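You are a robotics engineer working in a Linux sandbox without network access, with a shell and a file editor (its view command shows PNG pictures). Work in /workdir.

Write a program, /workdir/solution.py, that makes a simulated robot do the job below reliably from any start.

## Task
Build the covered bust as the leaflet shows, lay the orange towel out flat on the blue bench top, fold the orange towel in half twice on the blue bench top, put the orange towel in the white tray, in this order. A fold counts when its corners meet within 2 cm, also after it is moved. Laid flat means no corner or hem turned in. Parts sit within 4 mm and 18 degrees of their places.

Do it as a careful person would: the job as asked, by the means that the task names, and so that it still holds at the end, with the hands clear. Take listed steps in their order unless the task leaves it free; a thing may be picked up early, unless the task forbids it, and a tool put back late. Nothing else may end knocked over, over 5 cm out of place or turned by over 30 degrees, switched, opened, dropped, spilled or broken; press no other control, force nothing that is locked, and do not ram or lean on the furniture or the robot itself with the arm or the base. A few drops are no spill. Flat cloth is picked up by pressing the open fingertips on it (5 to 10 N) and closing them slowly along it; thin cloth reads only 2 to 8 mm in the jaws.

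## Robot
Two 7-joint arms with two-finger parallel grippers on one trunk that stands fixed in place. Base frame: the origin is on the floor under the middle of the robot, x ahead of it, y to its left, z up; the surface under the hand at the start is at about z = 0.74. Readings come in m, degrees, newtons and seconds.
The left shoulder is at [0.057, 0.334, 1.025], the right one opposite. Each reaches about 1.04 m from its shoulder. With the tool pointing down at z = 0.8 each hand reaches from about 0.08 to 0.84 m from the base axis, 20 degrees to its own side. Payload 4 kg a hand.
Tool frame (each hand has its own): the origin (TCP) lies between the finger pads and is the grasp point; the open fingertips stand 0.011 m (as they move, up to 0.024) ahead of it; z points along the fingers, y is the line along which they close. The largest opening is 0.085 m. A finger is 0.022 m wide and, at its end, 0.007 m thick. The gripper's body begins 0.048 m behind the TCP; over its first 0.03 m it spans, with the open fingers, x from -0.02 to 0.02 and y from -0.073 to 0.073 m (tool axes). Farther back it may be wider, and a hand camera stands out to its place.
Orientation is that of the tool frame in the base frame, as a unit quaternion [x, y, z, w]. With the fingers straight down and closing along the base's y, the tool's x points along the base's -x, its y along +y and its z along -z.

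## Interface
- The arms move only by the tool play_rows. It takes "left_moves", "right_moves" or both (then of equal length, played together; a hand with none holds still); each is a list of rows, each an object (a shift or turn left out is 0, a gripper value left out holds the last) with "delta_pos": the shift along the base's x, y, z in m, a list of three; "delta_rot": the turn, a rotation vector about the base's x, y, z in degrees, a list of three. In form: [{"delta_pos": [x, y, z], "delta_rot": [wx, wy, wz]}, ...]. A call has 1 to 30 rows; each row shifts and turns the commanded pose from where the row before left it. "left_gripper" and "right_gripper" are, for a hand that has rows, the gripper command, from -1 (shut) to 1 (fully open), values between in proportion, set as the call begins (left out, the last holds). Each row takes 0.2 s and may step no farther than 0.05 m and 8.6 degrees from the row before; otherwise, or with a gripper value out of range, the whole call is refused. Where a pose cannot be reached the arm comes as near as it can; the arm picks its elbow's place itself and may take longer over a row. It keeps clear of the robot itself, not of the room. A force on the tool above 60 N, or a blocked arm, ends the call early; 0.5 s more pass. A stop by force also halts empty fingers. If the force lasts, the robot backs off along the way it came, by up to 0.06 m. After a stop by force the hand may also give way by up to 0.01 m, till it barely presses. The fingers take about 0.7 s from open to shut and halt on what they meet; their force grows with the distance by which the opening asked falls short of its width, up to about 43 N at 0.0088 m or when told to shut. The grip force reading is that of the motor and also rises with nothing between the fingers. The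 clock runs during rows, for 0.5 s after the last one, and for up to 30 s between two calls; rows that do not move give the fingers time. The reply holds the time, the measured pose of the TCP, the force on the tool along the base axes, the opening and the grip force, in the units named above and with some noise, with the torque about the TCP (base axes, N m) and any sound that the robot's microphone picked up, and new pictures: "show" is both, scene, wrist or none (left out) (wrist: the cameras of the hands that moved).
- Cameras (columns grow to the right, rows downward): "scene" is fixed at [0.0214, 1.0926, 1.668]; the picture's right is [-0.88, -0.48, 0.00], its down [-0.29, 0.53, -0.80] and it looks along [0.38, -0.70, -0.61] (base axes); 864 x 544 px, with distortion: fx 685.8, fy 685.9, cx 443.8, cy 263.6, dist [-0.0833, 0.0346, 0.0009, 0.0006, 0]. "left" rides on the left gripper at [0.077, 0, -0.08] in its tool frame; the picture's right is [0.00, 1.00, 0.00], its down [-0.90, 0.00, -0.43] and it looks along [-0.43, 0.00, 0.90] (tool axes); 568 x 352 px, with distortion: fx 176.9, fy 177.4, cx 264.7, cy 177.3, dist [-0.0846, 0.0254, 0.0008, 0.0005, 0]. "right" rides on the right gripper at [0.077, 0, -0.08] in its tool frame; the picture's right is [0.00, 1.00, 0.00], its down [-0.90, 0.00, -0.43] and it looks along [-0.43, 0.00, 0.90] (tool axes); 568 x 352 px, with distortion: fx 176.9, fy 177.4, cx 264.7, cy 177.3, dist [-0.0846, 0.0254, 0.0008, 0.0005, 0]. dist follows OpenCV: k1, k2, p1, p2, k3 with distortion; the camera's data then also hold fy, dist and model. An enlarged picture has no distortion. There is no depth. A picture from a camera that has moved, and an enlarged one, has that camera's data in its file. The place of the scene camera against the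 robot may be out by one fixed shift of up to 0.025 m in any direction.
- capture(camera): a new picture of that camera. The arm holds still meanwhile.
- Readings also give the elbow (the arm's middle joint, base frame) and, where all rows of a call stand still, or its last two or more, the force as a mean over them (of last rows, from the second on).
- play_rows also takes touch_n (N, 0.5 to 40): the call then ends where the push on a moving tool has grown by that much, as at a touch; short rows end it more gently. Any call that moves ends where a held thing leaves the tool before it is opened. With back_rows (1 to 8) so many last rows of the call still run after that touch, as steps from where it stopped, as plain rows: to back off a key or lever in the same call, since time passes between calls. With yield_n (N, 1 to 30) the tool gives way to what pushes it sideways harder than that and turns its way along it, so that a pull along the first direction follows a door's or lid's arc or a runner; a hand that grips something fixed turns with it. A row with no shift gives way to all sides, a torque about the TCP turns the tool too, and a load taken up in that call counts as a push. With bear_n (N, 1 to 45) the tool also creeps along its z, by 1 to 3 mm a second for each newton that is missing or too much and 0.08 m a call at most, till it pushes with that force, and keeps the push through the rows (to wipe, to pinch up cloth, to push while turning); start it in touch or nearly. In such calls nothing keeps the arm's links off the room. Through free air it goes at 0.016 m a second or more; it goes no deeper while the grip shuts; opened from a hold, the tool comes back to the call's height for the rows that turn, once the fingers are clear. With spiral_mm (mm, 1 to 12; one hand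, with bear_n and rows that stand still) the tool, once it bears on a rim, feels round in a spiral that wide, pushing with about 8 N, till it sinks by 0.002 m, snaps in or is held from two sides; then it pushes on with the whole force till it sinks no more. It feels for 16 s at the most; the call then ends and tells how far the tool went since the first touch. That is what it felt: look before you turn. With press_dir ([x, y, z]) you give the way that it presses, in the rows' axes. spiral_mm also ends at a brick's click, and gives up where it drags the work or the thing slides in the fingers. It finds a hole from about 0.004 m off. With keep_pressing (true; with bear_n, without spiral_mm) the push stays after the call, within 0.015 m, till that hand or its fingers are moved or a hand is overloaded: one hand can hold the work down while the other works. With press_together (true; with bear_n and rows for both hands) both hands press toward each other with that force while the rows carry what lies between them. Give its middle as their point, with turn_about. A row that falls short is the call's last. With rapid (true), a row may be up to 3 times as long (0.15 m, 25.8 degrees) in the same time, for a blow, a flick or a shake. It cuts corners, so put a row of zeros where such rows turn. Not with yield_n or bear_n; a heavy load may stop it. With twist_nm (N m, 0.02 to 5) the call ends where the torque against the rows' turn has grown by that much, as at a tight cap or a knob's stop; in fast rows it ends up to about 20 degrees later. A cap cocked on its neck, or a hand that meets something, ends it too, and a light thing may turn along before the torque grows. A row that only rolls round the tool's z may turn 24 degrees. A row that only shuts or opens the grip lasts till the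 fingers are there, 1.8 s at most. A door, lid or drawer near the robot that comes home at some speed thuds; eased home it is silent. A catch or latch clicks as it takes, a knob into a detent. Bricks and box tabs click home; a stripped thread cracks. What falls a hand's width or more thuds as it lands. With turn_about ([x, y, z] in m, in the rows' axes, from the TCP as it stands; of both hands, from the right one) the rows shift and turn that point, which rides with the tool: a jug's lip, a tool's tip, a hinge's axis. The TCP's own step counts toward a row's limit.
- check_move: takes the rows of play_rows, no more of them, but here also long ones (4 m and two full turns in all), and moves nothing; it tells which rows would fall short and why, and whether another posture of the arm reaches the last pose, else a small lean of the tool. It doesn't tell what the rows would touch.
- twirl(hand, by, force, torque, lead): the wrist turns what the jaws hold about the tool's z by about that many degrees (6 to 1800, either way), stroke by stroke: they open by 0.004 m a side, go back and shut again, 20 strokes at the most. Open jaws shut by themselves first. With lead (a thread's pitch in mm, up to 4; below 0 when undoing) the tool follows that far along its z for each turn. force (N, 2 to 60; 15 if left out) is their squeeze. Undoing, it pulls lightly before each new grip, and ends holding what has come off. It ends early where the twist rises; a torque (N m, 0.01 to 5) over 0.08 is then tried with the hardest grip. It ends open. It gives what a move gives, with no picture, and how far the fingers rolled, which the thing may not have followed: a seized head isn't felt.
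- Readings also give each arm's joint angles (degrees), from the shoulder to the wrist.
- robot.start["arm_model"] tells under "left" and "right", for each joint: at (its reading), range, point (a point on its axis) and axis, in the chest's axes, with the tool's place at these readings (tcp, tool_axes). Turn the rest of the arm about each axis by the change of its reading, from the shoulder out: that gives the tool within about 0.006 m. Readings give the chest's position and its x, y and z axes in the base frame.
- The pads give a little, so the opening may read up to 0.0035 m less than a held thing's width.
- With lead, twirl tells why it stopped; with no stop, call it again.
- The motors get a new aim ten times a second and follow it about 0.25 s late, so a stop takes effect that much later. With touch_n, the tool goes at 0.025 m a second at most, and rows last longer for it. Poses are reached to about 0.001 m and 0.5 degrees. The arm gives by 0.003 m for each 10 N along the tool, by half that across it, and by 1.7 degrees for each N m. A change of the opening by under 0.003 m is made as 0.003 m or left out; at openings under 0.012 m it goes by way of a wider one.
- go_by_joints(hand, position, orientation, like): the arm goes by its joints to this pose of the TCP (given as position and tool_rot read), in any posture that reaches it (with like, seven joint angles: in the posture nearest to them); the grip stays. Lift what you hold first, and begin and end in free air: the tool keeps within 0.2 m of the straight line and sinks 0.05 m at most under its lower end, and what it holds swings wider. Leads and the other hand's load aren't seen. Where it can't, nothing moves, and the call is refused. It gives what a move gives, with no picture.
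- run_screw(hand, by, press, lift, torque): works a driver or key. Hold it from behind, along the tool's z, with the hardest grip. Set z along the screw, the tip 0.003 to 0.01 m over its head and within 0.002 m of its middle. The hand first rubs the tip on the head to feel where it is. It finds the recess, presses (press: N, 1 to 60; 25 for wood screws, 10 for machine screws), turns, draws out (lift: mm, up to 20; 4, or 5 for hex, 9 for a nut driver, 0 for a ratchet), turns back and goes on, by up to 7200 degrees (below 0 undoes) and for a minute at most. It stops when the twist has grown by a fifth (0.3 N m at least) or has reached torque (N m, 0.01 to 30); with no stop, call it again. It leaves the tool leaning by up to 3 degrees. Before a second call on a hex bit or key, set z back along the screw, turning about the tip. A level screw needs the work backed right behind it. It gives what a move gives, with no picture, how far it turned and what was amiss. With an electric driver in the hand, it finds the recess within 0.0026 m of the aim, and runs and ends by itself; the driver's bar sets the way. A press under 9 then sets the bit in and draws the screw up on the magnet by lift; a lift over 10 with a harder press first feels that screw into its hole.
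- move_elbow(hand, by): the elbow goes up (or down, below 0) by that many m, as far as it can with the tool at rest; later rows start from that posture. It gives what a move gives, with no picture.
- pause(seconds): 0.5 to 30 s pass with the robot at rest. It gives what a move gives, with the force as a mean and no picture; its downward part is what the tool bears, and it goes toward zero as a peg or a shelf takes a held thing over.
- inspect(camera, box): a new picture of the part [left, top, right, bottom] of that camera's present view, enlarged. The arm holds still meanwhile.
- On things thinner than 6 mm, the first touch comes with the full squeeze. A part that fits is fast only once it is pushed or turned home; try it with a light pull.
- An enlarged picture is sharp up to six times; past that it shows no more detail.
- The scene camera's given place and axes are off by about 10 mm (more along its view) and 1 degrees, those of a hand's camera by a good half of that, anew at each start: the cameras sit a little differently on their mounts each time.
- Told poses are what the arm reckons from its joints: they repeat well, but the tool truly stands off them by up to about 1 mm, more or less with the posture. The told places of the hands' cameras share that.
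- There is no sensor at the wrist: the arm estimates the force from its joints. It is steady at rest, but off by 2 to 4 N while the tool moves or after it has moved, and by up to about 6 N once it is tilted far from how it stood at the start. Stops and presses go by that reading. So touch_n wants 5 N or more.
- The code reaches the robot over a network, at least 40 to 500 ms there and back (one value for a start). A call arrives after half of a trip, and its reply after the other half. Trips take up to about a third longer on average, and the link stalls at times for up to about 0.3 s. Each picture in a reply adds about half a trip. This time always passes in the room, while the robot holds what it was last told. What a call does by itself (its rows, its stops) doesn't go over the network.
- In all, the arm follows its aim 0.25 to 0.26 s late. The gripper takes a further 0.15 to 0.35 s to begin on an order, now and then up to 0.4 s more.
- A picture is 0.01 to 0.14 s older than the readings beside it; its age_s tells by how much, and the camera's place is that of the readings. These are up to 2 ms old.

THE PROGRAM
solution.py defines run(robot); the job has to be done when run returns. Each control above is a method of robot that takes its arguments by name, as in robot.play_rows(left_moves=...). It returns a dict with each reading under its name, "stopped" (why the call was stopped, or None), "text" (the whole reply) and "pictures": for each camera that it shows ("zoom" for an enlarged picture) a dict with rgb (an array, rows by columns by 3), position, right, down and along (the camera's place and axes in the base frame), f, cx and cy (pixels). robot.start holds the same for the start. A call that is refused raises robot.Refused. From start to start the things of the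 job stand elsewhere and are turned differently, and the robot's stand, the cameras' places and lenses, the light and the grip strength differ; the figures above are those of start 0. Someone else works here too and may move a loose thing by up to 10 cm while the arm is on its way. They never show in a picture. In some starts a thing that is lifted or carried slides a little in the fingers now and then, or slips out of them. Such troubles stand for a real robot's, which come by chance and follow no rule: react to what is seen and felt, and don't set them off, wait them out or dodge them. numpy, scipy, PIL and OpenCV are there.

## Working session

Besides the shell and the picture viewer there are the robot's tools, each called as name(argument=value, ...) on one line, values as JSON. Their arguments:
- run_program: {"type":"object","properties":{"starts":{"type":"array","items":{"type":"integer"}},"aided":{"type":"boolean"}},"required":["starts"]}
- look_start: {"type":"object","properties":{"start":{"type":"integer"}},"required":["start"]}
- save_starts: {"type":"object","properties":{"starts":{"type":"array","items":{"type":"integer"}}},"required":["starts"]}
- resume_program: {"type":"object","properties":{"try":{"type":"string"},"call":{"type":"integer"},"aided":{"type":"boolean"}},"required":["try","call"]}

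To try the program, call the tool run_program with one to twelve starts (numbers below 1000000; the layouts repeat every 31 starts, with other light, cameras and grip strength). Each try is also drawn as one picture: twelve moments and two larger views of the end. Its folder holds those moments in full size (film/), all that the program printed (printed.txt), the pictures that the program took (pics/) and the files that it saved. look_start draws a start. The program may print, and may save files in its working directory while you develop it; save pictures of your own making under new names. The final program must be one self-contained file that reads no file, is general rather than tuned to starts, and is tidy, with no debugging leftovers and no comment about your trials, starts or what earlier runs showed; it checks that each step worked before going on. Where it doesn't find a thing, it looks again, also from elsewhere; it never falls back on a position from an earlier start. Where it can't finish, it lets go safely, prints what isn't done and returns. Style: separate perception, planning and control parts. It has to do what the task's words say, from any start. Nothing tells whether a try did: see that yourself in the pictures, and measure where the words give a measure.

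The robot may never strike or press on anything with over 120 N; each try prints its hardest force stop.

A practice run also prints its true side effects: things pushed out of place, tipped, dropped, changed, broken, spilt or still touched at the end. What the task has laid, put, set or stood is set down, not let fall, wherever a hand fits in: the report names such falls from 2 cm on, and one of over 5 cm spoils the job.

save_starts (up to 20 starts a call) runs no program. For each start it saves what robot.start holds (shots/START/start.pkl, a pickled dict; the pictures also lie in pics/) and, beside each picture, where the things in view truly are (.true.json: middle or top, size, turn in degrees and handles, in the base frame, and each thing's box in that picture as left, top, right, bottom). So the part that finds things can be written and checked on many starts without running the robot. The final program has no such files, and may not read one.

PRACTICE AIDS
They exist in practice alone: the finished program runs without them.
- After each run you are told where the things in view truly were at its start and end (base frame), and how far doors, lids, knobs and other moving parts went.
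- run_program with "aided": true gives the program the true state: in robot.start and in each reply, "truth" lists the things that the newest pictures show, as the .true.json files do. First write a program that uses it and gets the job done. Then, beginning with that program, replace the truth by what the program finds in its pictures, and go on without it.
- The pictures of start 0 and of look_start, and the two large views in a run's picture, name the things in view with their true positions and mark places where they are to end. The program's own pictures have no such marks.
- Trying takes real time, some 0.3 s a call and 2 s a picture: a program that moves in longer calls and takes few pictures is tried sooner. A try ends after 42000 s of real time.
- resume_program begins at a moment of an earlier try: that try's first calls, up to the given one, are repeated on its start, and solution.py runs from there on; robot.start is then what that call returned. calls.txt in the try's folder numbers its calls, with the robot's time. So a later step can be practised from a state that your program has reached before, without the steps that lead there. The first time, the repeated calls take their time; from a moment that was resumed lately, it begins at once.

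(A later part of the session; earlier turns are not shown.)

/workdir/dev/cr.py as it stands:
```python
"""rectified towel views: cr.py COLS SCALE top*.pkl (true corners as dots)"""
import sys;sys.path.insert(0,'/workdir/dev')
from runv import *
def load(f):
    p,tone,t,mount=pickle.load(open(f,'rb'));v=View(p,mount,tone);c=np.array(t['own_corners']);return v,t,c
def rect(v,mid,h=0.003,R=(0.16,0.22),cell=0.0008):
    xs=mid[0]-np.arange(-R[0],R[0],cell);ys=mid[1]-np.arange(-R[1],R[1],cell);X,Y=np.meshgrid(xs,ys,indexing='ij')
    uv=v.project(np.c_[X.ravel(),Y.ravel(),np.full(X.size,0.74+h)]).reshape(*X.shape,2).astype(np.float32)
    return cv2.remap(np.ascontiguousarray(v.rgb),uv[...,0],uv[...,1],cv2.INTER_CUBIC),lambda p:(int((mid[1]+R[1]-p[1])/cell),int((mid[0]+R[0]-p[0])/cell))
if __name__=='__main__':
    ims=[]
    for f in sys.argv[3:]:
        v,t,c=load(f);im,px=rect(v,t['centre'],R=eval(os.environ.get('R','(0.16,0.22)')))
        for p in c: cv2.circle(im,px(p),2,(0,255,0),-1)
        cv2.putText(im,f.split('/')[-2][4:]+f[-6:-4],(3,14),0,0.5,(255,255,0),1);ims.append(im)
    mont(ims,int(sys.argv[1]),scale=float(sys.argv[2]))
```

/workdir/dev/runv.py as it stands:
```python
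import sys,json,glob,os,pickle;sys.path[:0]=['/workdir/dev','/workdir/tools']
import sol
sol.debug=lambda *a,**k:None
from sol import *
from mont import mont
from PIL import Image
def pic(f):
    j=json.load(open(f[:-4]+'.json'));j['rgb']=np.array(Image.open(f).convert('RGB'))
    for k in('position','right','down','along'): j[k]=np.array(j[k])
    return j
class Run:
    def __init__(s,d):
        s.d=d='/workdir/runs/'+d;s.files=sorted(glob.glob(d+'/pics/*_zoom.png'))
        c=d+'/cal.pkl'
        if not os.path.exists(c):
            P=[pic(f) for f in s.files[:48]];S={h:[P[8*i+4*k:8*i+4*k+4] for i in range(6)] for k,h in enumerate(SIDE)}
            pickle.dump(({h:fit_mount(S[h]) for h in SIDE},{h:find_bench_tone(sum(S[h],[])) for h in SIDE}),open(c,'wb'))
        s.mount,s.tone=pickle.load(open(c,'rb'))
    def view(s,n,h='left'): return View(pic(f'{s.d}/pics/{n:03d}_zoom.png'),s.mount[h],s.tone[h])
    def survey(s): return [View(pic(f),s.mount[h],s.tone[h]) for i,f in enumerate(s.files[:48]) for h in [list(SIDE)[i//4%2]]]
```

run_program(starts=[74,75,76,77,78,79,80,81,82,83,84,85], aided=true)

```text
start 74: the program ran to its end; ended at 2239 s after 1101 calls; force stops 0; side effects: none; picture: runs/117_start74/film.png
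truly, at the start (base frame, m): walnut plinth middle [0.419, 0.492, 0.761], turned -64.0 degrees; grey bust neck middle [0.528, 0.168, 0.772], turned 89.0 degrees; grey bust head middle [0.481, 0.315, 0.773], turned -29.0 degrees; clear dust cover middle [0.592, 0.48, 0.825], turned -163.0 degrees; orange towel middle [0.557, -0.023, 0.758], its own corners [[0.512, 0.022, 0.741], [0.629, 0.066, 0.753], [0.609, -0.052, 0.789], [0.476, -0.15, 0.741]], 32% lying open; blue bench top top [0.67, 0.0, 0.74], turned -90.0 degrees; white tray top [0.51, -0.37, 0.744], turned -90.0 degrees; bust stand middle [0.615, 0.29, 0.757], turned -90.0 degrees
truly, at the end (base frame, m): walnut plinth middle [0.614, 0.268, 0.781], turned -91.0 degrees; grey bust neck middle [0.614, 0.273, 0.814], turned -90.0 degrees; grey bust head middle [0.614, 0.298, 0.863], turned -92.0 degrees; clear dust cover middle [0.614, 0.288, 0.839], turned -165.0 degrees; orange towel middle [0.47, -0.008, 0.742], its own corners [[0.339, 0.154, 0.741], [0.608, 0.171, 0.741], [0.593, -0.197, 0.741], [0.341, -0.185, 0.741]], 96% lying open; blue bench top top [0.67, 0.0, 0.74], turned -90.0 degrees; white tray top [0.51, -0.37, 0.744], turned -90.0 degrees; white tray middle [0.51, -0.37, 0.755], turned -90.0 degrees; bust stand middle [0.615, 0.29, 0.757], turned -90.0 degrees

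start 75: the program ran to its end; ended at 635 s after 293 calls; force stops 0; side effects: none; picture: runs/117_start75/film.png
truly, at the start (base frame, m): walnut plinth middle [0.518, 0.163, 0.761], turned 136.0 degrees; grey bust neck middle [0.668, 0.194, 0.772], turned -179.0 degrees; grey bust head middle [0.434, 0.306, 0.773], turned -57.0 degrees; clear dust cover middle [0.555, 0.578, 0.825], turned -49.0 degrees; orange towel middle [0.649, 0.035, 0.761], its own corners [[0.603, 0.076, 0.741], [0.726, 0.101, 0.754], [0.687, 0.04, 0.766], [0.551, -0.068, 0.741]], 28% lying open; blue bench top top [0.72, 0.05, 0.74], turned -90.0 degrees; white tray top [0.56, -0.32, 0.744], turned -90.0 degrees; bust stand middle [0.665, 0.34, 0.757], turned -90.0 degrees; white tray middle [0.56, -0.32, 0.755], turned -90.0 degrees
truly, at the end (base frame, m): walnut plinth middle [0.666, 0.318, 0.781], turned 178.0 degrees; grey bust neck middle [0.666, 0.324, 0.814], turned -94.0 degrees; grey bust head middle [0.668, 0.35, 0.863], turned -92.0 degrees; clear dust cover middle [0.665, 0.339, 0.839], turned -50.0 degrees; orange towel middle [0.554, -0.314, 0.748], its own corners [[0.458, -0.254, 0.754], [0.46, -0.257, 0.751], [0.46, -0.258, 0.747], [0.467, -0.258, 0.745]], 26% lying open; blue bench top top [0.72, 0.05, 0.74], turned -90.0 degrees; white tray top [0.56, -0.32, 0.744], turned -90.0 degrees; white tray middle [0.56, -0.32, 0.755], turned -90.0 degrees; bust stand middle [0.665, 0.34, 0.757], turned -90.0 degrees

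start 76: the program ran to its end; ended at 1182 s after 600 calls; force stops 0; side effects: none; picture: runs/117_start76/film.png
truly, at the start (base frame, m): walnut plinth middle [0.568, 0.126, 0.761], turned -137.0 degrees; grey bust neck middle [0.588, -0.014, 0.772], turned -75.0 degrees; grey bust head middle [0.579, 0.255, 0.773], turned -152.0 degrees; clear dust cover middle [0.73, 0.35, 0.825], turned 7.0 degrees; orange towel middle [0.71, -0.177, 0.76], its own corners [[0.689, -0.13, 0.741], [0.795, -0.105, 0.756], [0.737, -0.209, 0.772], [0.603, -0.264, 0.741]], 28% lying open; blue bench top top [0.77, -0.1, 0.74], turned -90.0 degrees; white tray top [0.61, -0.47, 0.744], turned -90.0 degrees; bust stand middle [0.715, 0.19, 0.757], turned -90.0 degrees; white tray middle [0.61, -0.47, 0.755], turned -90.0 degrees
truly, at the end (base frame, m): walnut plinth middle [0.715, 0.168, 0.781], turned 179.0 degrees; grey bust neck middle [0.715, 0.174, 0.814], turned -91.0 degrees; grey bust head middle [0.715, 0.2, 0.863], turned -91.0 degrees; clear dust cover middle [0.714, 0.19, 0.839], turned 5.0 degrees; orange towel middle [0.6, -0.462, 0.748], its own corners [[0.513, -0.395, 0.755], [0.526, -0.411, 0.762], [0.517, -0.396, 0.745], [0.51, -0.4, 0.745]], 27% lying open; blue bench top top [0.77, -0.1, 0.74], turned -90.0 degrees; white tray top [0.61, -0.47, 0.744], turned -90.0 degrees; white tray middle [0.61, -0.47, 0.755], turned -90.0 degrees

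start 77: the program ran to its end; ended at 626 s after 330 calls; force stops 0; side effects: none; picture: runs/117_start77/film.png
truly, at the start (base frame, m): walnut plinth middle [0.523, 0.395, 0.761], turned 13.0 degrees; grey bust neck middle [0.5, 0.1, 0.772], turned 60.0 degrees; grey bust head middle [0.587, 0.105, 0.773], turned -51.0 degrees; clear dust cover middle [0.652, 0.386, 0.825], turned 167.0 degrees; orange towel middle [0.698, -0.164, 0.757], its own corners [[0.67, -0.119, 0.741], [0.8, -0.104, 0.753], [0.765, -0.185, 0.774], [0.596, -0.252, 0.741]], 32% lying open; white tray top [0.61, -0.47, 0.744], turned -90.0 degrees; bust stand middle [0.715, 0.19, 0.757], turned -90.0 degrees
truly, at the end (base frame, m): walnut plinth middle [0.716, 0.168, 0.781], turned -2.0 degrees; grey bust neck middle [0.716, 0.173, 0.814], turned -94.0 degrees; grey bust head middle [0.717, 0.199, 0.863], turned -92.0 degrees; clear dust cover middle [0.717, 0.189, 0.839], turned 165.0 degrees; orange towel middle [0.602, -0.469, 0.748], its own corners [[0.509, -0.408, 0.757], [0.511, -0.409, 0.755], [0.508, -0.41, 0.747], [0.517, -0.41, 0.745]], 26% lying open; blue bench top top [0.77, -0.1, 0.74], turned -90.0 degrees; white tray top [0.61, -0.47, 0.744], turned -90.0 degrees; white tray middle [0.61, -0.47, 0.755], turned -90.0 degrees

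start 78: the program ran to its end; ended at 616 s after 301 calls; force stops 0; side effects: none; picture: runs/117_start78/film.png
truly, at the start (base frame, m): walnut plinth middle [0.51, 0.234, 0.761], turned -5.0 degrees; grey bust neck middle [0.49, 0.415, 0.772], turned -94.0 degrees; grey bust head middle [0.446, 0.135, 0.773], turned -140.0 degrees; clear dust cover middle [0.709, 0.374, 0.825], turned 3.0 degrees; orange towel middle [0.577, -0.2, 0.759], its own corners [[0.554, -0.149, 0.741], [0.671, -0.158, 0.765], [0.613, -0.228, 0.769], [0.465, -0.281, 0.741]], 30% lying open; blue bench top top [0.72, -0.1, 0.74], turned -90.0 degrees; white tray top [0.56, -0.47, 0.744], turned -90.0 degrees; bust stand middle [0.665, 0.19, 0.757], turned -90.0 degrees; white tray middle [0.56, -0.47, 0.755], turned -90.0 degrees; leaflet middle [0.916, -0.15, 0.873], turned -80.0 degrees
truly, at the end (base frame, m): walnut plinth middle [0.665, 0.167, 0.781], turned -1.0 degrees; grey bust neck middle [0.665, 0.172, 0.814], turned -93.0 degrees; grey bust head middle [0.666, 0.198, 0.863], turned -90.0 degrees; clear dust cover middle [0.666, 0.189, 0.839], turned 2.0 degrees; orange towel middle [0.544, -0.464, 0.748], its own corners [[0.463, -0.397, 0.745], [0.455, -0.402, 0.747], [0.453, -0.398, 0.749], [0.456, -0.4, 0.751]], 27% lying open; blue bench top top [0.72, -0.1, 0.74], turned -90.0 degrees; white tray top [0.56, -0.47, 0.744], turned -90.0 degrees; white tray middle [0.56, -0.47, 0.755], turned -90.0 degrees

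start 79: the program ran to its end; ended at 1296 s after 667 calls; force stops 0; side effects: none; picture: runs/117_start79/film.png
truly, at the start (base frame, m): walnut plinth middle [0.442, 0.34, 0.761], turned 124.0 degrees; grey bust neck middle [0.585, 0.153, 0.772], turned 114.0 degrees; grey bust head middle [0.374, 0.125, 0.773], turned 159.0 degrees; clear dust cover middle [0.581, 0.453, 0.825], turned 15.0 degrees; orange towel middle [0.523, -0.063, 0.761], its own corners [[0.492, -0.03, 0.741], [0.595, 0.031, 0.756], [0.571, -0.064, 0.764], [0.447, -0.184, 0.741]], 28% lying open; blue bench top top [0.67, 0.0, 0.74], turned -90.0 degrees; white tray top [0.51, -0.37, 0.744], turned -90.0 degrees; bust stand middle [0.615, 0.29, 0.757], turned -90.0 degrees; leaflet middle [0.794, -0.105, 0.873], turned -90.0 degrees; white tray middle [0.51, -0.37, 0.755], turned -90.0 degrees
truly, at the end (base frame, m): walnut plinth middle [0.616, 0.267, 0.781], turned 89.0 degrees; grey bust neck middle [0.616, 0.272, 0.814], turned -91.0 degrees; grey bust head middle [0.616, 0.297, 0.863], turned -90.0 degrees; clear dust cover middle [0.615, 0.29, 0.839], turned 13.0 degrees; orange towel middle [0.506, -0.352, 0.748], its own corners [[0.418, -0.283, 0.746], [0.423, -0.283, 0.745], [0.436, -0.277, 0.759], [0.42, -0.283, 0.757]], 27% lying open; blue bench top top [0.67, 0.0, 0.74], turned -90.0 degrees; white tray top [0.51, -0.37, 0.744], turned -90.0 degrees; white tray middle [0.51, -0.37, 0.755], turned -90.0 degrees; bust stand middle [0.615, 0.29, 0.757], turned -90.0 degrees

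start 80: the program ran to its end; ended at 939 s after 464 calls; force stops 0; side effects: none; picture: runs/117_start80/film.png
truly, at the start (base frame, m): walnut plinth middle [0.601, 0.162, 0.761], turned 174.0 degrees; grey bust neck middle [0.639, 0.076, 0.772], turned -17.0 degrees; grey bust head middle [0.49, 0.196, 0.773], turned -108.0 degrees; clear dust cover middle [0.689, 0.457, 0.825], turned -153.0 degrees; orange towel middle [0.735, -0.092, 0.759], its own corners [[0.711, -0.057, 0.741], [0.793, -0.006, 0.769], [0.769, -0.093, 0.766], [0.64, -0.213, 0.741]], 31% lying open; blue bench top top [0.77, -0.05, 0.74], turned -90.0 degrees; white tray top [0.61, -0.42, 0.744], turned -90.0 degrees; white tray middle [0.61, -0.42, 0.755], turned -90.0 degrees
truly, at the end (base frame, m): walnut plinth middle [0.715, 0.218, 0.781], turned 180.0 degrees; grey bust neck middle [0.714, 0.224, 0.814], turned -90.0 degrees; grey bust head middle [0.714, 0.25, 0.863], turned -91.0 degrees; clear dust cover middle [0.716, 0.24, 0.839], turned -154.0 degrees; orange towel middle [0.601, -0.406, 0.747], its own corners [[0.512, -0.341, 0.748], [0.512, -0.342, 0.75], [0.516, -0.343, 0.745], [0.512, -0.343, 0.746]], 27% lying open; blue bench top top [0.77, -0.05, 0.74], turned -90.0 degrees; white tray top [0.61, -0.42, 0.744], turned -90.0 degrees; white tray middle [0.61, -0.42, 0.755], turned -90.0 degrees

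start 81: the program ran to its end; ended at 1553 s after 739 calls; force stops 0; side effects: none; picture: runs/117_start81/film.png
truly, at the start (base frame, m): walnut plinth middle [0.44, 0.299, 0.761], turned 96.0 degrees; grey bust neck middle [0.49, 0.057, 0.772], turned 28.0 degrees; grey bust head middle [0.643, 0.008, 0.773], turned 115.0 degrees; clear dust cover middle [0.599, 0.302, 0.825], turned -73.0 degrees; orange towel middle [0.677, -0.194, 0.756], its own corners [[0.636, -0.161, 0.741], [0.724, -0.086, 0.757], [0.723, -0.206, 0.779], [0.623, -0.326, 0.741]], 32% lying open; blue bench top top [0.72, -0.15, 0.74], turned -90.0 degrees; white tray top [0.56, -0.52, 0.744], turned -90.0 degrees; bust stand middle [0.665, 0.14, 0.757], turned -90.0 degrees; white tray middle [0.56, -0.52, 0.755], turned -90.0 degrees
truly, at the end (base frame, m): walnut plinth middle [0.666, 0.118, 0.781], turned 89.0 degrees; grey bust neck middle [0.666, 0.124, 0.814], turned -91.0 degrees; grey bust head middle [0.667, 0.15, 0.863], turned -91.0 degrees; clear dust cover middle [0.665, 0.141, 0.839], turned -73.0 degrees; orange towel middle [0.546, -0.514, 0.748], its own corners [[0.461, -0.45, 0.745], [0.454, -0.455, 0.75], [0.455, -0.449, 0.752], [0.46, -0.452, 0.758]], 27% lying open; blue bench top top [0.72, -0.15, 0.74], turned -90.0 degrees; white tray top [0.56, -0.52, 0.744], turned -90.0 degrees; white tray middle [0.56, -0.52, 0.755], turned -90.0 degrees

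start 82: the program ran to its end; ended at 2248 s after 1044 calls; force stops 0; side effects: none; picture: runs/117_start82/film.png
truly, at the start (base frame, m): walnut plinth middle [0.46, 0.297, 0.761], turned -70.0 degrees; grey bust neck middle [0.447, 0.055, 0.772], turned -116.0 degrees; grey bust head middle [0.47, 0.369, 0.773], turned -11.0 degrees; clear dust cover middle [0.638, 0.391, 0.825], turned 91.0 degrees; orange towel middle [0.547, -0.064, 0.759], its own corners [[0.526, -0.031, 0.741], [0.61, 0.027, 0.754], [0.611, -0.065, 0.759], [0.505, -0.195, 0.741]], 31% lying open; blue bench top top [0.67, -0.05, 0.74], turned -90.0 degrees; white tray top [0.51, -0.42, 0.744], turned -90.0 degrees; bust stand middle [0.615, 0.24, 0.757], turned -90.0 degrees; leaflet middle [0.785, -0.152, 0.873], turned -85.0 degrees; white tray middle [0.51, -0.42, 0.755], turned -90.0 degrees
truly, at the end (base frame, m): walnut plinth middle [0.616, 0.218, 0.781], turned -92.0 degrees; grey bust neck middle [0.616, 0.224, 0.814], turned -93.0 degrees; grey bust head middle [0.618, 0.25, 0.863], turned -93.0 degrees; clear dust cover middle [0.616, 0.239, 0.839], turned 90.0 degrees; orange towel middle [0.552, -0.037, 0.745], its own corners [[0.538, 0.15, 0.754], [0.54, -0.004, 0.743], [0.397, -0.184, 0.741], [0.601, -0.175, 0.743]], 50% lying open; blue bench top top [0.67, -0.05, 0.74], turned -90.0 degrees; white tray top [0.51, -0.42, 0.744], turned -90.0 degrees; white tray middle [0.51, -0.42, 0.755], turned -90.0 degrees; bust stand middle [0.615, 0.24, 0.757], turned -90.0 degrees

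start 83: the program ran to its end; ended at 649 s after 343 calls; force stops 0; side effects: none; picture: runs/117_start83/film.png
truly, at the start (base frame, m): walnut plinth middle [0.46, 0.253, 0.761], turned -178.0 degrees; grey bust neck middle [0.636, 0.161, 0.772], turned 78.0 degrees; grey bust head middle [0.415, 0.151, 0.773], turned 131.0 degrees; clear dust cover middle [0.632, 0.497, 0.825], turned 115.0 degrees; orange towel middle [0.596, -0.116, 0.758], its own corners [[0.573, -0.071, 0.741], [0.693, -0.043, 0.752], [0.64, -0.135, 0.765], [0.506, -0.229, 0.741]], 31% lying open; blue bench top top [0.72, 0.0, 0.74], turned -90.0 degrees; white tray top [0.56, -0.37, 0.744], turned -90.0 degrees; bust stand middle [0.665, 0.29, 0.757], turned -90.0 degrees; white tray middle [0.56, -0.37, 0.755], turned -90.0 degrees; leaflet middle [0.891, -0.041, 0.873], turned -91.0 degrees
truly, at the end (base frame, m): walnut plinth middle [0.666, 0.268, 0.781], turned 178.0 degrees; grey bust neck middle [0.666, 0.274, 0.814], turned -92.0 degrees; grey bust head middle [0.668, 0.3, 0.863], turned -92.0 degrees; clear dust cover middle [0.665, 0.291, 0.839], turned 113.0 degrees; orange towel middle [0.563, -0.365, 0.747], its own corners [[0.474, -0.301, 0.745], [0.473, -0.302, 0.752], [0.47, -0.304, 0.754], [0.476, -0.303, 0.754]], 27% lying open; blue bench top top [0.72, 0.0, 0.74], turned -90.0 degrees; white tray top [0.56, -0.37, 0.744], turned -90.0 degrees; white tray middle [0.56, -0.37, 0.755], turned -90.0 degrees; bust stand middle [0.665, 0.29, 0.757], turned -90.0 degrees

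start 84: the program ran to its end; ended at 2250 s after 1141 calls; force stops 0; side effects: none; picture: runs/117_start84/film.png
truly, at the start (base frame, m): walnut plinth middle [0.574, 0.04, 0.761], turned -67.0 degrees; grey bust neck middle [0.655, -0.012, 0.772], turned 135.0 degrees; grey bust head middle [0.456, 0.101, 0.773], turned -57.0 degrees; clear dust cover middle [0.577, 0.326, 0.825], turned -127.0 degrees; orange towel middle [0.654, -0.228, 0.758], its own corners [[0.637, -0.184, 0.741], [0.76, -0.161, 0.758], [0.701, -0.265, 0.774], [0.575, -0.326, 0.741]], 31% lying open; blue bench top top [0.77, -0.15, 0.74], turned -90.0 degrees; white tray top [0.61, -0.52, 0.744], turned -90.0 degrees; bust stand middle [0.715, 0.14, 0.757], turned -90.0 degrees; white tray middle [0.61, -0.52, 0.755], turned -90.0 degrees
truly, at the end (base frame, m): walnut plinth middle [0.716, 0.117, 0.781], turned -90.0 degrees; grey bust neck middle [0.716, 0.123, 0.814], turned -92.0 degrees; grey bust head middle [0.717, 0.149, 0.863], turned -91.0 degrees; clear dust cover middle [0.716, 0.139, 0.839], turned -127.0 degrees; orange towel middle [0.535, -0.189, 0.752], its own corners [[0.516, 0.007, 0.763], [0.468, -0.133, 0.75], [0.566, -0.393, 0.743], [0.532, -0.211, 0.741]], 33% lying open; blue bench top top [0.77, -0.15, 0.74], turned -90.0 degrees; white tray top [0.61, -0.52, 0.744], turned -90.0 degrees

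start 85: the program ran to its end; ended at 1102 s after 550 calls; force stops 0; side effects: none; picture: runs/117_start85/film.png
truly, at the start (base frame, m): walnut plinth middle [0.535, 0.202, 0.761], turned 75.0 degrees; grey bust neck middle [0.606, 0.31, 0.772], turned 83.0 degrees; grey bust head middle [0.483, 0.294, 0.773], turned -131.0 degrees; clear dust cover middle [0.621, 0.481, 0.825], turned -40.0 degrees; orange towel middle [0.649, -0.062, 0.759], its own corners [[0.625, -0.018, 0.741], [0.741, -0.022, 0.762], [0.68, -0.075, 0.75], [0.545, -0.146, 0.741]], 27% lying open; blue bench top top [0.77, 0.0, 0.74], turned -90.0 degrees; white tray top [0.61, -0.37, 0.744], turned -90.0 degrees; bust stand middle [0.715, 0.29, 0.757], turned -90.0 degrees; white tray middle [0.61, -0.37, 0.755], turned -90.0 degrees
truly, at the end (base frame, m): walnut plinth middle [0.716, 0.268, 0.781], turned 90.0 degrees; grey bust neck middle [0.716, 0.274, 0.814], turned -91.0 degrees; grey bust head middle [0.716, 0.3, 0.863], turned -90.0 degrees; clear dust cover middle [0.716, 0.29, 0.839], turned -41.0 degrees; orange towel middle [0.614, -0.362, 0.748], its own corners [[0.519, -0.299, 0.747], [0.52, -0.299, 0.745], [0.53, -0.294, 0.749], [0.53, -0.297, 0.747]], 27% lying open; blue bench top top [0.77, 0.0, 0.74], turned -90.0 degrees; white tray top [0.61, -0.37, 0.744], turned -90.0 degrees; white tray middle [0.61, -0.37, 0.755], turned -90.0 degrees
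```

```bash
cd /workdir; cat tools/acts.py | head -30; python3 tools/acts.py 117
```

```text
"""acts.py RUN... : what each remedy does to a nearly open towel"""
import sys,re,glob,subprocess,collections
T=collections.defaultdict(list)
for r in sys.argv[1:]:
    ss=[d.split('start')[1] for d in glob.glob(f'/workdir/runs/{r}_start*')]
    for l in subprocess.run(['python3','/workdir/tools/brief.py',r,*ss],capture_output=True,text=True).stdout.split('\n'):
        steps=[]
        for t in l.split()[1:]:
            if m:=re.match(r'\d+:(\d+)(?:/(\w+?))?([SP]\d+)?(cut)?$',t):
                if not m[4]: steps.append([int(m[1]),int(m[2]) if m[2] and m[2].isdigit() else 99,[]])
            elif steps: steps[-1][2].append(t)
        for k,((a,m,act),(a2,m2,act2)) in enumerate(zip(steps,steps[1:])):
            act=[x for x in act if re.match(r'(d\d|i\d|L|S|Lf|Sf|T)$',x)]
            if not act: continue
            x=act[0];x='i' if x[0]=='i' else x
            cls='<40' if a<40 else '<60' if a<60 else '<84' if a<84 else 'hem' if a<95 and m<12 or a<=88 else 'm<=10' if m<=10 else 'm<=18' if m<=18 else 'big'
            T[cls,x].append(('F1' in act2,a2>=96 and m2<=14,a2>=84,a2<a-6,a2))
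for k in sorted(T):
    v=T[k];n=len(v)
    if n>2: print(*k,f'n={n}',*[f'{t} {100*sum(x[i] for x in v)/n:.0f}' for i,t in enumerate(('flat','near','open','worse'))],f'mean {sum(x[4] for x in v)/n:.0f}')
<40 L n=3 flat 0 near 0 open 0 worse 0 mean 33
<40 Lf n=4 flat 0 near 0 open 0 worse 0 mean 42
<40 T n=44 flat 0 near 0 open 0 worse 0 mean 44
<60 L n=12 flat 0 near 17 open 17 worse 8 mean 66
<60 Lf n=27 flat 19 near 19 open 33 worse 4 mean 72
<60 S n=3 flat 0 near 0 open 0 worse 0 mean 66
<60 T n=27 flat 0 near 0 open 0 worse 26 mean 48
<84 Lf n=10 flat 30 near 30 open 60 worse 0 mean 87
<84 S n=6 flat 0 near 17 open 50 worse 0 mean 80
<84 T n=3 flat 0 near 0 open 0 worse 100 mean 39
big Lf n=4 flat 25 near 25 open 100 worse 25 mean 95
hem L n=3 flat 33 near 33 open 100 worse 0 mean 91
hem Lf n=3 flat 0 near 33 open 100 worse 0 mean 97
hem d1 n=3 flat 0 near 0 open 100 worse 0 mean 89
hem d2 n=6 flat 17 near 33 open 100 worse 0 mean 93
m<=18 d1 n=4 flat 50 near 75 open 100 worse 0 mean 98
m<=18 d2 n=3 flat 67 near 67 open 100 worse 0 mean 99
```

```bash
cd /workdir && cat tools/brief.py; python3 tools/brief.py 117 74 75 76 77 78 79 80 81 82 83 84 85
```

```text
"""one-line story of the towel part: brief.py RUN starts..."""
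import sys,re
for s in sys.argv[2:]:
    o=[];L=open(f'/workdir/runs/{sys.argv[1]}_start{s}/log.txt').read()
    for l in L.split('BUST DONE')[-1].split('\n'):
        l=l.split('| w')[0]
        if m:=re.search(r'VIEW(\d+).* open ([\d.]+) top \d+( SPREAD \d+| PAIRS \d+)?.*misfit (\w+)',l):
            a=float(m[2]);o.append(f"{m[1]}:{a*100:.0f}"+(f"/{m[4]}" if a>0.88 or m[3] else '')+(m[3][1]+m[3].split()[1] if m[3] else '')+('cut' if 'whole False' in l else ''))
        elif 'trailed' in l: o.append('T'+('' if 'True' in l else '!'))
        elif m:=re.search(r'laid inward \[\s*(\S+)\s+(\S+?)\s*\] outward \((\S+), (\S+)\) (\w+)',l):
            d=float(m[1])*float(m[3])+float(m[2])*float(m[4]);o.append(('L' if m[3]=='1' else 'S')+('f' if d>0 else '')+('' if m[5]=='True' else '!'))
        elif m:=re.search(r'dragged from side (\d)',l): o.append('d'+m[1])
        elif m:=re.search(r'ironed (\d)',l): o.append('i'+m[1])
        elif m:=re.search(r'FOLD (\d)',l): o.append('F'+m[1])
        elif m:=re.search(r'ridge (left )?(again )?([\d.]+)',l): o.append(f'({m[3]})')
        elif m:=re.search(r'by faces ([\d.]+)',l): o.append(f'({m[1]})')
        elif m:=re.search(r'excess (\S+)',l): o.append(f'H{m[1]}')
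        elif m:=re.search(r'MOVED #\d+ (\w+ \w+)',l): o.append(f'<{m[1]}>')
        elif 'pinched' in l and re.search(r'\), (0\.\d|1\.[0-4])\)',l): o.append('miss')
        else:
            for k,v in(('give up','giveup'),('left the tool','SLIP'),('towel moved','moved'),('hover short','hover!'),('not workable','unwork'),('STOW','stow'),('SLIDE','slide'),('SHORT','short'),('QUARTERED','Q'),('DONE','DONE'),('did not','FAIL'),('STOP','STOP')):
                if k in l: o.append(v);break
    print(f's{s}:',' '.join(o))
s74: 1:32 T 2:44 T 3:69 S 4:69 Lf 5:99/7 F1 6:49/12P38 (2.4) F2 7:26/5S24 Q slide 8:26/5S23 Q slide SLIP 9:26/4S21 Q stow (6.5) 10:27/10S17 T 11:26/5S79 T 12:50/23P36 Lf 13:54 Lf 14:55 L 15:61 miss 16:60 Lf 17:95/15 d2 18:98/8 F1 19:50/11P19 (3.2) F2 20:26/4S14 Q slide SLIP 21:27/5S15 Q slide SLIP 22:26/4S13 Q stow (6.5) 23:27/6S18 T 24:27 T 25:49 giveup T 26:59 Lf 27:98/18 Lf 28:86 d2 29:89/6 d0 30:89/6 Lf 31:99/21 miss 32:93/19 SLIP T! 33:35 miss 34:35 T 35:44 giveup T 36:40 SLIP T! 37:35 T 38:38 T 39:43 Sf 40:82 L 41:90/10 d2 42:97/30 L 43:96/23 SLIP Lf 44:99/9 F1 45:50/18P34 (2.4) F2 46:26/4S20 Q slide SLIP 47:26/6S19 Q slide SLIP 48:24/5S18 Q stow (6.0) 49:27/10S21 T 50:27 T 51:37 Lf 52:40 Lf 53:70 S FAIL
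s75: 1:28 T 2:49 Lf 3:98/8 F1 miss 4:97/4 F1 5:50/17P11 (2.7) F2 6:26/3S12 Q slide 7:26/3S12 Q slide SLIP 8:27/3S11 Q stow (4.8) 9:26/5S13 Q 10:26/9S13 DONE
s76: 1:28 Lf 2:52 short hover! 3:52 miss 4:48 T 5:73 Lf 6:74 S 7:88 L 8:99/8 F1 9:51/27P40 10:53/19P35 T 11:42/32P42 Lf 12:41 T 13:51 L 14:52/27P47 miss 15:51/32P48 L 16:48 miss 17:47 giveup T 18:46 Lf 19:53 Lf 20:99/6 F1 21:49/15P18 (3.2) F2 22:26/7S25 Q slide SLIP 23:26/6S25 Q slide SLIP 24:26/6S25 Q stow (4.0) 25:27/5S26 Q 26:27/8S26 DONE
s77: 1:32 T 2:44 L 3:76 Lf 4:99/8 F1 5:50/17P14 (2.4) F2 6:26/3S13 Q slide 7:25/3S13 Q slide 8:26/3S13 Q stow (4.0) 9:26/5S15 Q 10:26/9S15 DONE
s78: 1:30 T 2:52 Sf 3:97/11 d3 4:100/8 F1 5:50/15P6 (2.7) F2 6:26/3S7 Q slide 7:26/5S8 Q slide SLIP 8:26/5S8 Q stow (4.2) 9:27/5S11 Q 10:27/8S11 DONE
s79: 1:28 T 2:45 L 3:51 SLIP T! 4:27 Sf 5:51 L 6:75 Lf 7:100/9 F1 8:49/15P12 (2.5) F2 SLIP 9:29/18S37 miss 10:29/20S39 L 11:32/40P23 L 12:33/35P44 L 13:33/33P49 T 14:62 S 15:65cut 16:65 Lf 17:60 SLIP S! giveup short T! 18:20 T 19:27 T 20:50 Lf 21:97/8 F1 miss 22:94/9 d2 23:100/9 F1 24:50/13P20 (3.1) F2 25:26/5S19 Q slide 26:27/5S19 Q slide 27:26/4S19 Q stow (6.5) 28:27/8S23 Q 29:27/10S23 DONE
s80: 1:31cut 2:31 T 3:49 S 4:83 Sf 5:49 Lf 6:99/4 F1 7:50/16P37 (2.4) F2 8:26/3S46 Q slide 9:27/4S45 Q slide 10:26/4S46 Q stow (4.3) 11:27/7S34 Q 12:27/26S34 T 13:49 Lf 14:100/8 F1 miss 15:98/11 F1 16:50/14P11 (2.4) F2 17:27/4S13 Q slide 18:27/5S12 Q slide SLIP 19:27/5S12 Q stow (4.3) 20:27/4S6 Q 21:27/13S6 DONE
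s81: 1:32cut 2:32 giveup T 3:61 S 4:98/6 d3 5:99/6 F1 6:50/12P10 (3.1) F2 7:27/10S16 T 8:48/23P15 Lf 9:51/16P13 L 10:51/21P17 L 11:98/7 d0 12:99/8 F1 13:37cut 14:37cut 15:37 miss 16:35 miss 17:37 SLIP T! 18:20 miss 19:19 miss 20:20 T 21:25 T 22:45 miss 23:44 Lf 24:48 giveup T 25:46 T 26:54 Lf 27:94/15 d1 28:97/8 d0 29:99/6 F1 30:49/17P12 (2.9) F2 31:26/5S19 Q slide 32:27/4S20 Q slide SLIP 33:26/4S20 Q stow (6.0) 34:27/5S13 Q 35:27/8S13 DONE
s82: 1:31 miss 2:30 T 3:41 T 4:51 Lf 5:66 Lf 6:78 Sf 7:95/22 Lf 8:88 d1 9:88 d2 10:88 L 11:86 d1 12:86 d2 13:88 L 14:88 T 15:35 T 16:32 miss 17:32 T 18:49 L 19:99/9 unwork d1 20:98/11 F1 21:50 22:53 SLIP T! 23:52cut 24:52 L 25:45 Lf 26:78 Lf 27:92/13 d1 28:97/12 F1 29:39cut 30:39cut 31:39 T 32:47 T 33:48 giveup T 34:53 Lf 35:52 Lf 36:83 SLIP T! 37:42cut 38:42 giveup T 39:37 miss 40:38 miss 41:37 T 42:34 T 43:48 T 44:41 T 45:42 T 46:55 Lf 47:88 Lf 48:95/8 d1 49:93/22 SLIP Lf 50:98/19 Lf 51:94/8 d1 52:92/10 d2 53:96/9 T 54:51 T 55:46 Lf FAIL
s83: 1:31 T 2:37 miss 3:36 miss 4:36 S 5:94/43 L 6:99/11 d2 7:100/10 F1 8:50/13P21 (2.9) F2 9:26/4S13 Q slide 10:26/3S12 Q slide 11:24/3S12 Q stow (4.9) 12:27/6S10 Q 13:27/11S10 DONE
s84: 1:31 T 2:48 T 3:58 miss 4:57 L 5:76 Lf 6:79 Lf 7:90/49 miss 8:87 SLIP T! 9:17 T 10:33 T 11:44 Lf 12:49 T 13:40 miss 14:39 T 15:55 Lf 16:40 S 17:77 miss 18:75 T 19:39 Lf 20:39 T 21:56 T 22:43 miss 23:42 giveup T 24:42 Lf 25:71 T 26:37 Sf 27:24 T 28:42 T 29:59 short hover! 30:59 SLIP giveup T 31:36 T 32:49 Lf 33:88 Lf 34:97/14 d2 35:100/15 d1 36:97/16 Lf 37:98/7 F1 38:49/14P17 (3.5) F2 39:26/4S30 T 40:35 Lf 41:37/78P29 T 42:57 T 43:43 T 44:39 T 45:51 Lf 46:54 Lf 47:82 S 48:76 T 49:40 T 50:39 T 51:35 T FAIL
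s85: 1:27 miss 2:26 T 3:74 L 4:97/9 F1 5:50/12P21 6:50/7P21 miss 7:50/9P22 L 8:55/12P36 SLIP giveup T 9:41 S 10:38 T 11:42 SLIP T! 12:37 T 13:42 Lf 14:54 Lf 15:77 S 16:86 d3 17:96/16 d1 18:99/7 F1 19:50/16P8 20:50/15P9 (2.4) F2 21:26/8S14 Q slide SLIP 22:26/9S13 Q slide SLIP 23:26/10S14 Q stow (3.8) 24:27/4S12 Q 25:27/13S12 DONE
```

```bash
cd /workdir && cat dev/pk.py; cat tools/packets.py | head -40; grep -h "corner height" runs/117_start*/log.txt | cut -c1-40; grep "VIEW2[2-6]" runs/117_start76/log.txt | cut -c1-150;  grep "VIEW2[5-9]" runs/117_start79/log.txt | cut -c1-150; grep "VIEW\(10\|23\|49\) " runs/117_start74/log.txt | cut -c1-150
```

```text
"""pk.py COLS RUN s:n s:n ... : rectified views of packets/strips"""
import sys;sys.path.insert(0,'/workdir/dev')
from cr import *
ims=[]
for a in sys.argv[3:]:
    s,n=a.split(':');v,t,c=load(f'/workdir/runs/{sys.argv[2]}_start{s}/top{int(n):02d}.pkl');big=t['lies_open']>0.33 or os.environ.get('BIG')
    im,px=rect(v,t['centre'],0.005,R=(0.22,0.22) if big else (0.125,0.125),cell=0.00133 if big else 0.000755)
    for p in c: cv2.circle(im,px(p),2-bool(big),(0,255,0),-1)
    cv2.putText(im,a,(3,14),0,0.5,(255,255,0),1);ims.append(im[:330,:330])
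mont(ims,int(sys.argv[1]),scale=min(1,5/int(sys.argv[1])))
import sys;sys.path.insert(0,'/workdir/dev')
from cr import *
import re,glob
for r in sys.argv[1:]:
 for d in sorted(glob.glob(f'/workdir/runs/{r}_start*')):
    tag=None
    for l in open(d+'/log.txt'):
        if 'FOLD 2' in l: tag='F2'
        if ' STOW' in l: tag='ST'
        if (m:=re.search(r'VIEW(\d+)',l)) and tag:
            n=int(m[1]);v,t,c=load(f'{d}/top{n:02d}.pkl');s=Cloth(v,np.array(t['centre']),0.007+0.004*(tag=='ST'));I=lambda x:np.round(1000*np.array(x)).astype(int)
            cr=np.eye(2) if tag=='F2' else np.array([[0,-1.],[1,0]]);side,end=(-s.axis_near(w) for w in cr);te=np.sign(turned(side,90)@end)
            print(r,d.split('start')[1],n,tag,'ok' if s.lies_quartered(cr) else '--','true',I(np.linalg.norm(c[:,None]-c,axis=2).max()),'len',I([s.span(end,a)-TOWEL_LENGTH/2 for a in(-0.04,0.04)]),'w',I([s.span(side,0.065*te)-TOWEL_WIDTH/2,s.span(side,-0.06*te)-TOWEL_WIDTH/2]),'oh',I(s.overhang(end,side)));tag=None
#285 t610 corner height 4 | w 85.3 F [1.
#592 t1156 corner height 4 | w 85.1 F [0
#322 t600 corner height 4 | w 84.8 F [0.
#293 t587 corner height 1 | w 85.1 F [-0
#659 t1275 corner height 7 | w 85.3 F [0
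#313 t591 corner height 18 | w 85.3 F [-
#456 t914 corner height -2 | w 84.8 F [-
#731 t1523 corner height 3 | w 84.8 F [-
#335 t626 corner height 1 | w 85.3 F [-0
#542 t1077 corner height 1 | w 85.1 F [1
#547 t1040 VIEW22 [[426, -165, 12], [444, -156, 18], [433, -170, 1], [430, -165, 1]] open 0.26 top 20 SPREAD 25 area 0.26 whole True misfit 7 sides [1
#558 t1061 VIEW23 [[621, -134, 12], [615, -114, 18], [627, -128, 1], [622, -130, 1]] open 0.26 top 20 SPREAD 25 area 0.25 whole True misfit 6 sides [1
#567 t1078 VIEW24 [[565, -132, 12], [558, -113, 18], [571, -125, 1], [565, -128, 1]] open 0.26 top 18 SPREAD 25 area 0.25 whole True misfit 6 sides [1
#590 t1152 VIEW25 [[513, -395, 15], [526, -411, 22], [517, -396, 5], [510, -400, 5]] open 0.27 top 22 SPREAD 26 area 0.25 whole True misfit 5 sides [1
#592 t1156 VIEW26 [[513, -395, 15], [526, -411, 22], [517, -396, 5], [510, -400, 5]] open 0.27 top 22 SPREAD 26 area 0.28 whole True misfit 8 sides [1
#616 t1172 VIEW25 [[334, -170, 2], [333, -165, 1], [341, -170, 17], [334, -165, 12]] open 0.26 top 21 SPREAD 19 area 0.25 whole True misfit 5 sides [1
#625 t1189 VIEW26 [[528, -135, 2], [523, -134, 1], [528, -127, 18], [523, -134, 12]] open 0.27 top 20 SPREAD 19 area 0.25 whole True misfit 5 sides [1
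#634 t1206 VIEW27 [[470, -132, 2], [465, -132, 1], [468, -125, 18], [464, -132, 12]] open 0.26 top 18 SPREAD 19 area 0.25 whole True misfit 4 sides [1
#657 t1271 VIEW28 [[418, -283, 6], [423, -283, 5], [436, -277, 19], [420, -283, 17]] open 0.27 top 25 SPREAD 23 area 0.25 whole True misfit 8 sides [1
#659 t1275 VIEW29 [[418, -283, 6], [423, -283, 5], [436, -277, 19], [420, -283, 17]] open 0.27 top 25 SPREAD 23 area 0.27 whole True misfit 10 sides [
#299 t563 VIEW10 [[416, -299, 7], [420, -300, 5], [427, -286, 9], [418, -296, 8]] open 0.27 top 28 SPREAD 17 area 0.26 whole True misfit 10 sides [186
#526 t1046 VIEW23 [[413, -302, 7], [418, -302, 5], [424, -289, 13], [415, -298, 6]] open 0.27 top 21 SPREAD 18 area 0.25 whole True misfit 6 sides [18
#997 t2013 VIEW49 [[420, -289, 6], [421, -289, 5], [434, -283, 21], [420, -287, 7]] open 0.27 top 28 SPREAD 21 area 0.26 whole True misfit 10 sides [1
```

```bash
cd /workdir && python3 tools/packets.py 117; python3 dev/pk.py 5 117 76:21 76:22 76:25 79:24 79:25 79:28 74:7 74:10 74:20 74:23 74:46 74:49 81:7 80:8 80:11
```

```text
117 74 7 F2 ok true 24 len [2 1] w [-2  7] oh [-3  3]
117 74 10 ST -- true 17 len [0 1] w [12  1] oh [8 0]
117 74 20 F2 ok true 14 len [ 2 -1] w [3 7] oh [-2  8]
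117 74 23 ST -- true 18 len [ 2 -1] w [9 1] oh [9 3]
117 74 46 F2 ok true 20 len [ 2 -1] w [-1  8] oh [-3  5]
117 74 49 ST -- true 21 len [1 1] w [10  1] oh [10  2]
117 75 6 F2 ok true 12 len [3 0] w [1 6] oh [-1  5]
117 75 9 ST ok true 13 len [3 0] w [6 2] oh [-1  2]
117 76 22 F2 ok true 25 len [1 1] w [8 6] oh [2 8]
117 76 25 ST ok true 26 len [2 0] w [3 1] oh [1 4]
117 77 6 F2 ok true 13 len [2 1] w [2 5] oh [-1  1]
117 77 9 ST ok true 15 len [ 2 -1] w [2 2] oh [-1  1]
117 78 6 F2 ok true 7 len [2 1] w [3 6] oh [-1  2]
117 78 9 ST ok true 11 len [ 2 -1] w [1 1] oh [0 0]
117 79 9 F2 -- true 37 len [18 11] w [14  8] oh [32  5]
117 79 25 F2 ok true 19 len [0 0] w [4 8] oh [-1 10]
117 79 28 ST ok true 23 len [ 3 -1] w [8 0] oh [11  3]
117 80 8 F2 ok true 46 len [2 0] w [2 7] oh [1 2]
117 80 11 ST ok true 34 len [4 2] w [7 2] oh [5 2]
117 80 17 F2 ok true 13 len [0 0] w [5 6] oh [2 3]
117 80 20 ST ok true 6 len [ 1 -2] w [2 1] oh [0 2]
117 81 7 F2 -- true 16 len [ 3 -1] w [7 7] oh [-2 14]
117 81 31 F2 ok true 19 len [-1  0] w [6 6] oh [0 3]
117 81 34 ST ok true 13 len [2 0] w [1 1] oh [1 1]
117 83 9 F2 ok true 13 len [0 1] w [1 6] oh [1 5]
117 83 12 ST ok true 10 len [0 0] w [1 0] oh [3 4]
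117 84 39 F2 -- true 30 len [-2 -1] w [12  7] oh [ 8 21]
117 85 21 F2 ok true 14 len [ 0 -2] w [6 7] oh [-2 10]
117 85 24 ST ok true 12 len [-1 -1] w [5 2] oh [8 3]
```

View /workdir/view/a.png

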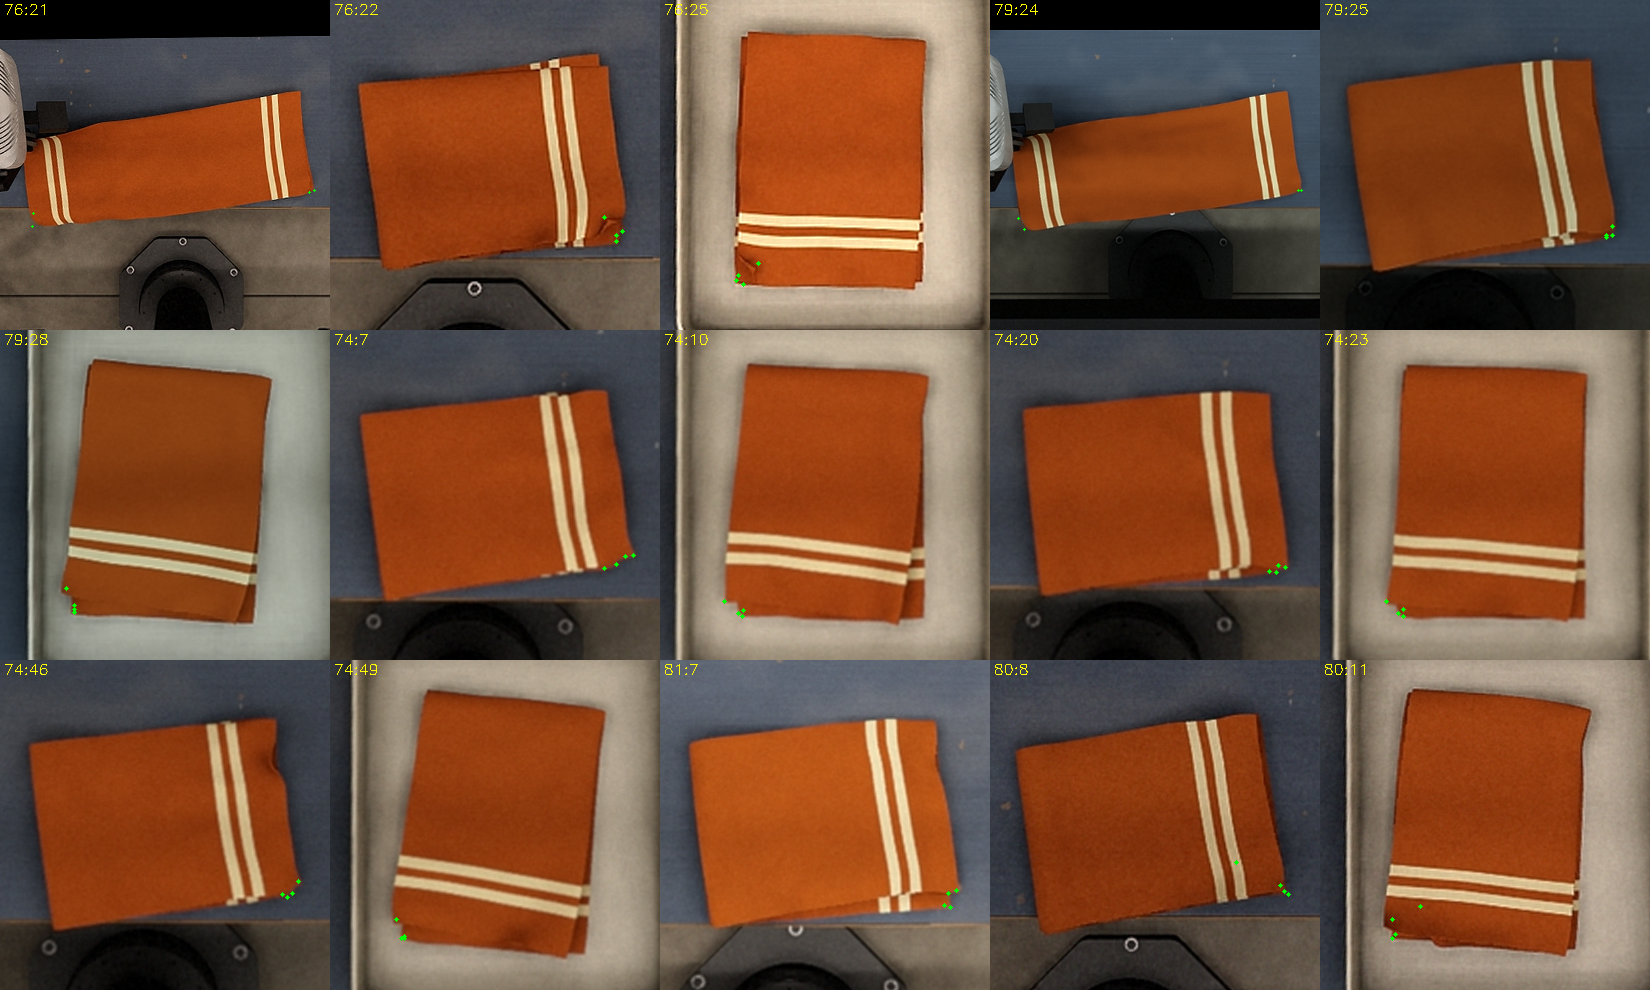

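```bash
cd /workdir && cat dev/cr.py | head -30; python3 tools/packets.py 103 104 105 106 107 108 109 110 111 112 113 114 2>&1 | grep " ok \|Error" | awk '$7>17 || $4=="ST"'
```

```text
"""rectified towel views: cr.py COLS SCALE top*.pkl (true corners as dots)"""
import sys;sys.path.insert(0,'/workdir/dev')
from runv import *
def load(f):
    p,tone,t,mount=pickle.load(open(f,'rb'));v=View(p,mount,tone);c=np.array(t['own_corners']);return v,t,c
def rect(v,mid,h=0.003,R=(0.16,0.22),cell=0.0008):
    xs=mid[0]-np.arange(-R[0],R[0],cell);ys=mid[1]-np.arange(-R[1],R[1],cell);X,Y=np.meshgrid(xs,ys,indexing='ij')
    uv=v.project(np.c_[X.ravel(),Y.ravel(),np.full(X.size,0.74+h)]).reshape(*X.shape,2).astype(np.float32)
    return cv2.remap(np.ascontiguousarray(v.rgb),uv[...,0],uv[...,1],cv2.INTER_CUBIC),lambda p:(int((mid[1]+R[1]-p[1])/cell),int((mid[0]+R[0]-p[0])/cell))
if __name__=='__main__':
    ims=[]
    for f in sys.argv[3:]:
        v,t,c=load(f);im,px=rect(v,t['centre'],R=eval(os.environ.get('R','(0.16,0.22)')))
        for p in c: cv2.circle(im,px(p),2,(0,255,0),-1)
        cv2.putText(im,f.split('/')[-2][4:]+f[-6:-4],(3,14),0,0.5,(255,255,0),1);ims.append(im)
    mont(ims,int(sys.argv[1]),scale=float(sys.argv[2]))
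106 24 19 F2 ok true 21 len [5 5] w [6 6] oh [-2  6]
106 5 11 F2 ok true 29 len [2 2] w [6 7] oh [-2 10]
107 1 4 ST ok true 16 len [2 3] w [0 1] oh [1 1]
108 31 22 ST ok true 29 len [-1  3] w [7 1] oh [2 1]
108 33 14 F2 ok true 24 len [2 2] w [1 7] oh [0 3]
108 33 17 ST ok true 26 len [2 4] w [3 1] oh [0 0]
108 43 22 F2 ok true 22 len [5 2] w [1 8] oh [-1  5]
108 58 15 ST ok true 23 len [2 5] w [2 2] oh [0 1]
108 60 8 F2 ok true 27 len [2 3] w [6 6] oh [1 5]
108 60 11 ST ok true 17 len [3 3] w [1 2] oh [0 2]
110 1 4 ST ok true 17 len [5 1] w [8 1] oh [5 0]
114 38 10 ST ok true 16 len [ 1 -4] w [6 1] oh [2 9]
114 62 29 ST ok true 10 len [3 0] w [2 1] oh [2 2]
114 63 9 ST ok true 11 len [ 4 -1] w [0 2] oh [1 3]
114 64 9 ST ok true 15 len [4 0] w [ 6 -1] oh [11  1]
114 67 9 ST ok true 11 len [1 0] w [1 2] oh [-1  2]
114 70 12 ST ok true 11 len [1 1] w [0 2] oh [-1  1]
114 71 19 ST ok true 15 len [8 2] w [3 1] oh [7 4]
```

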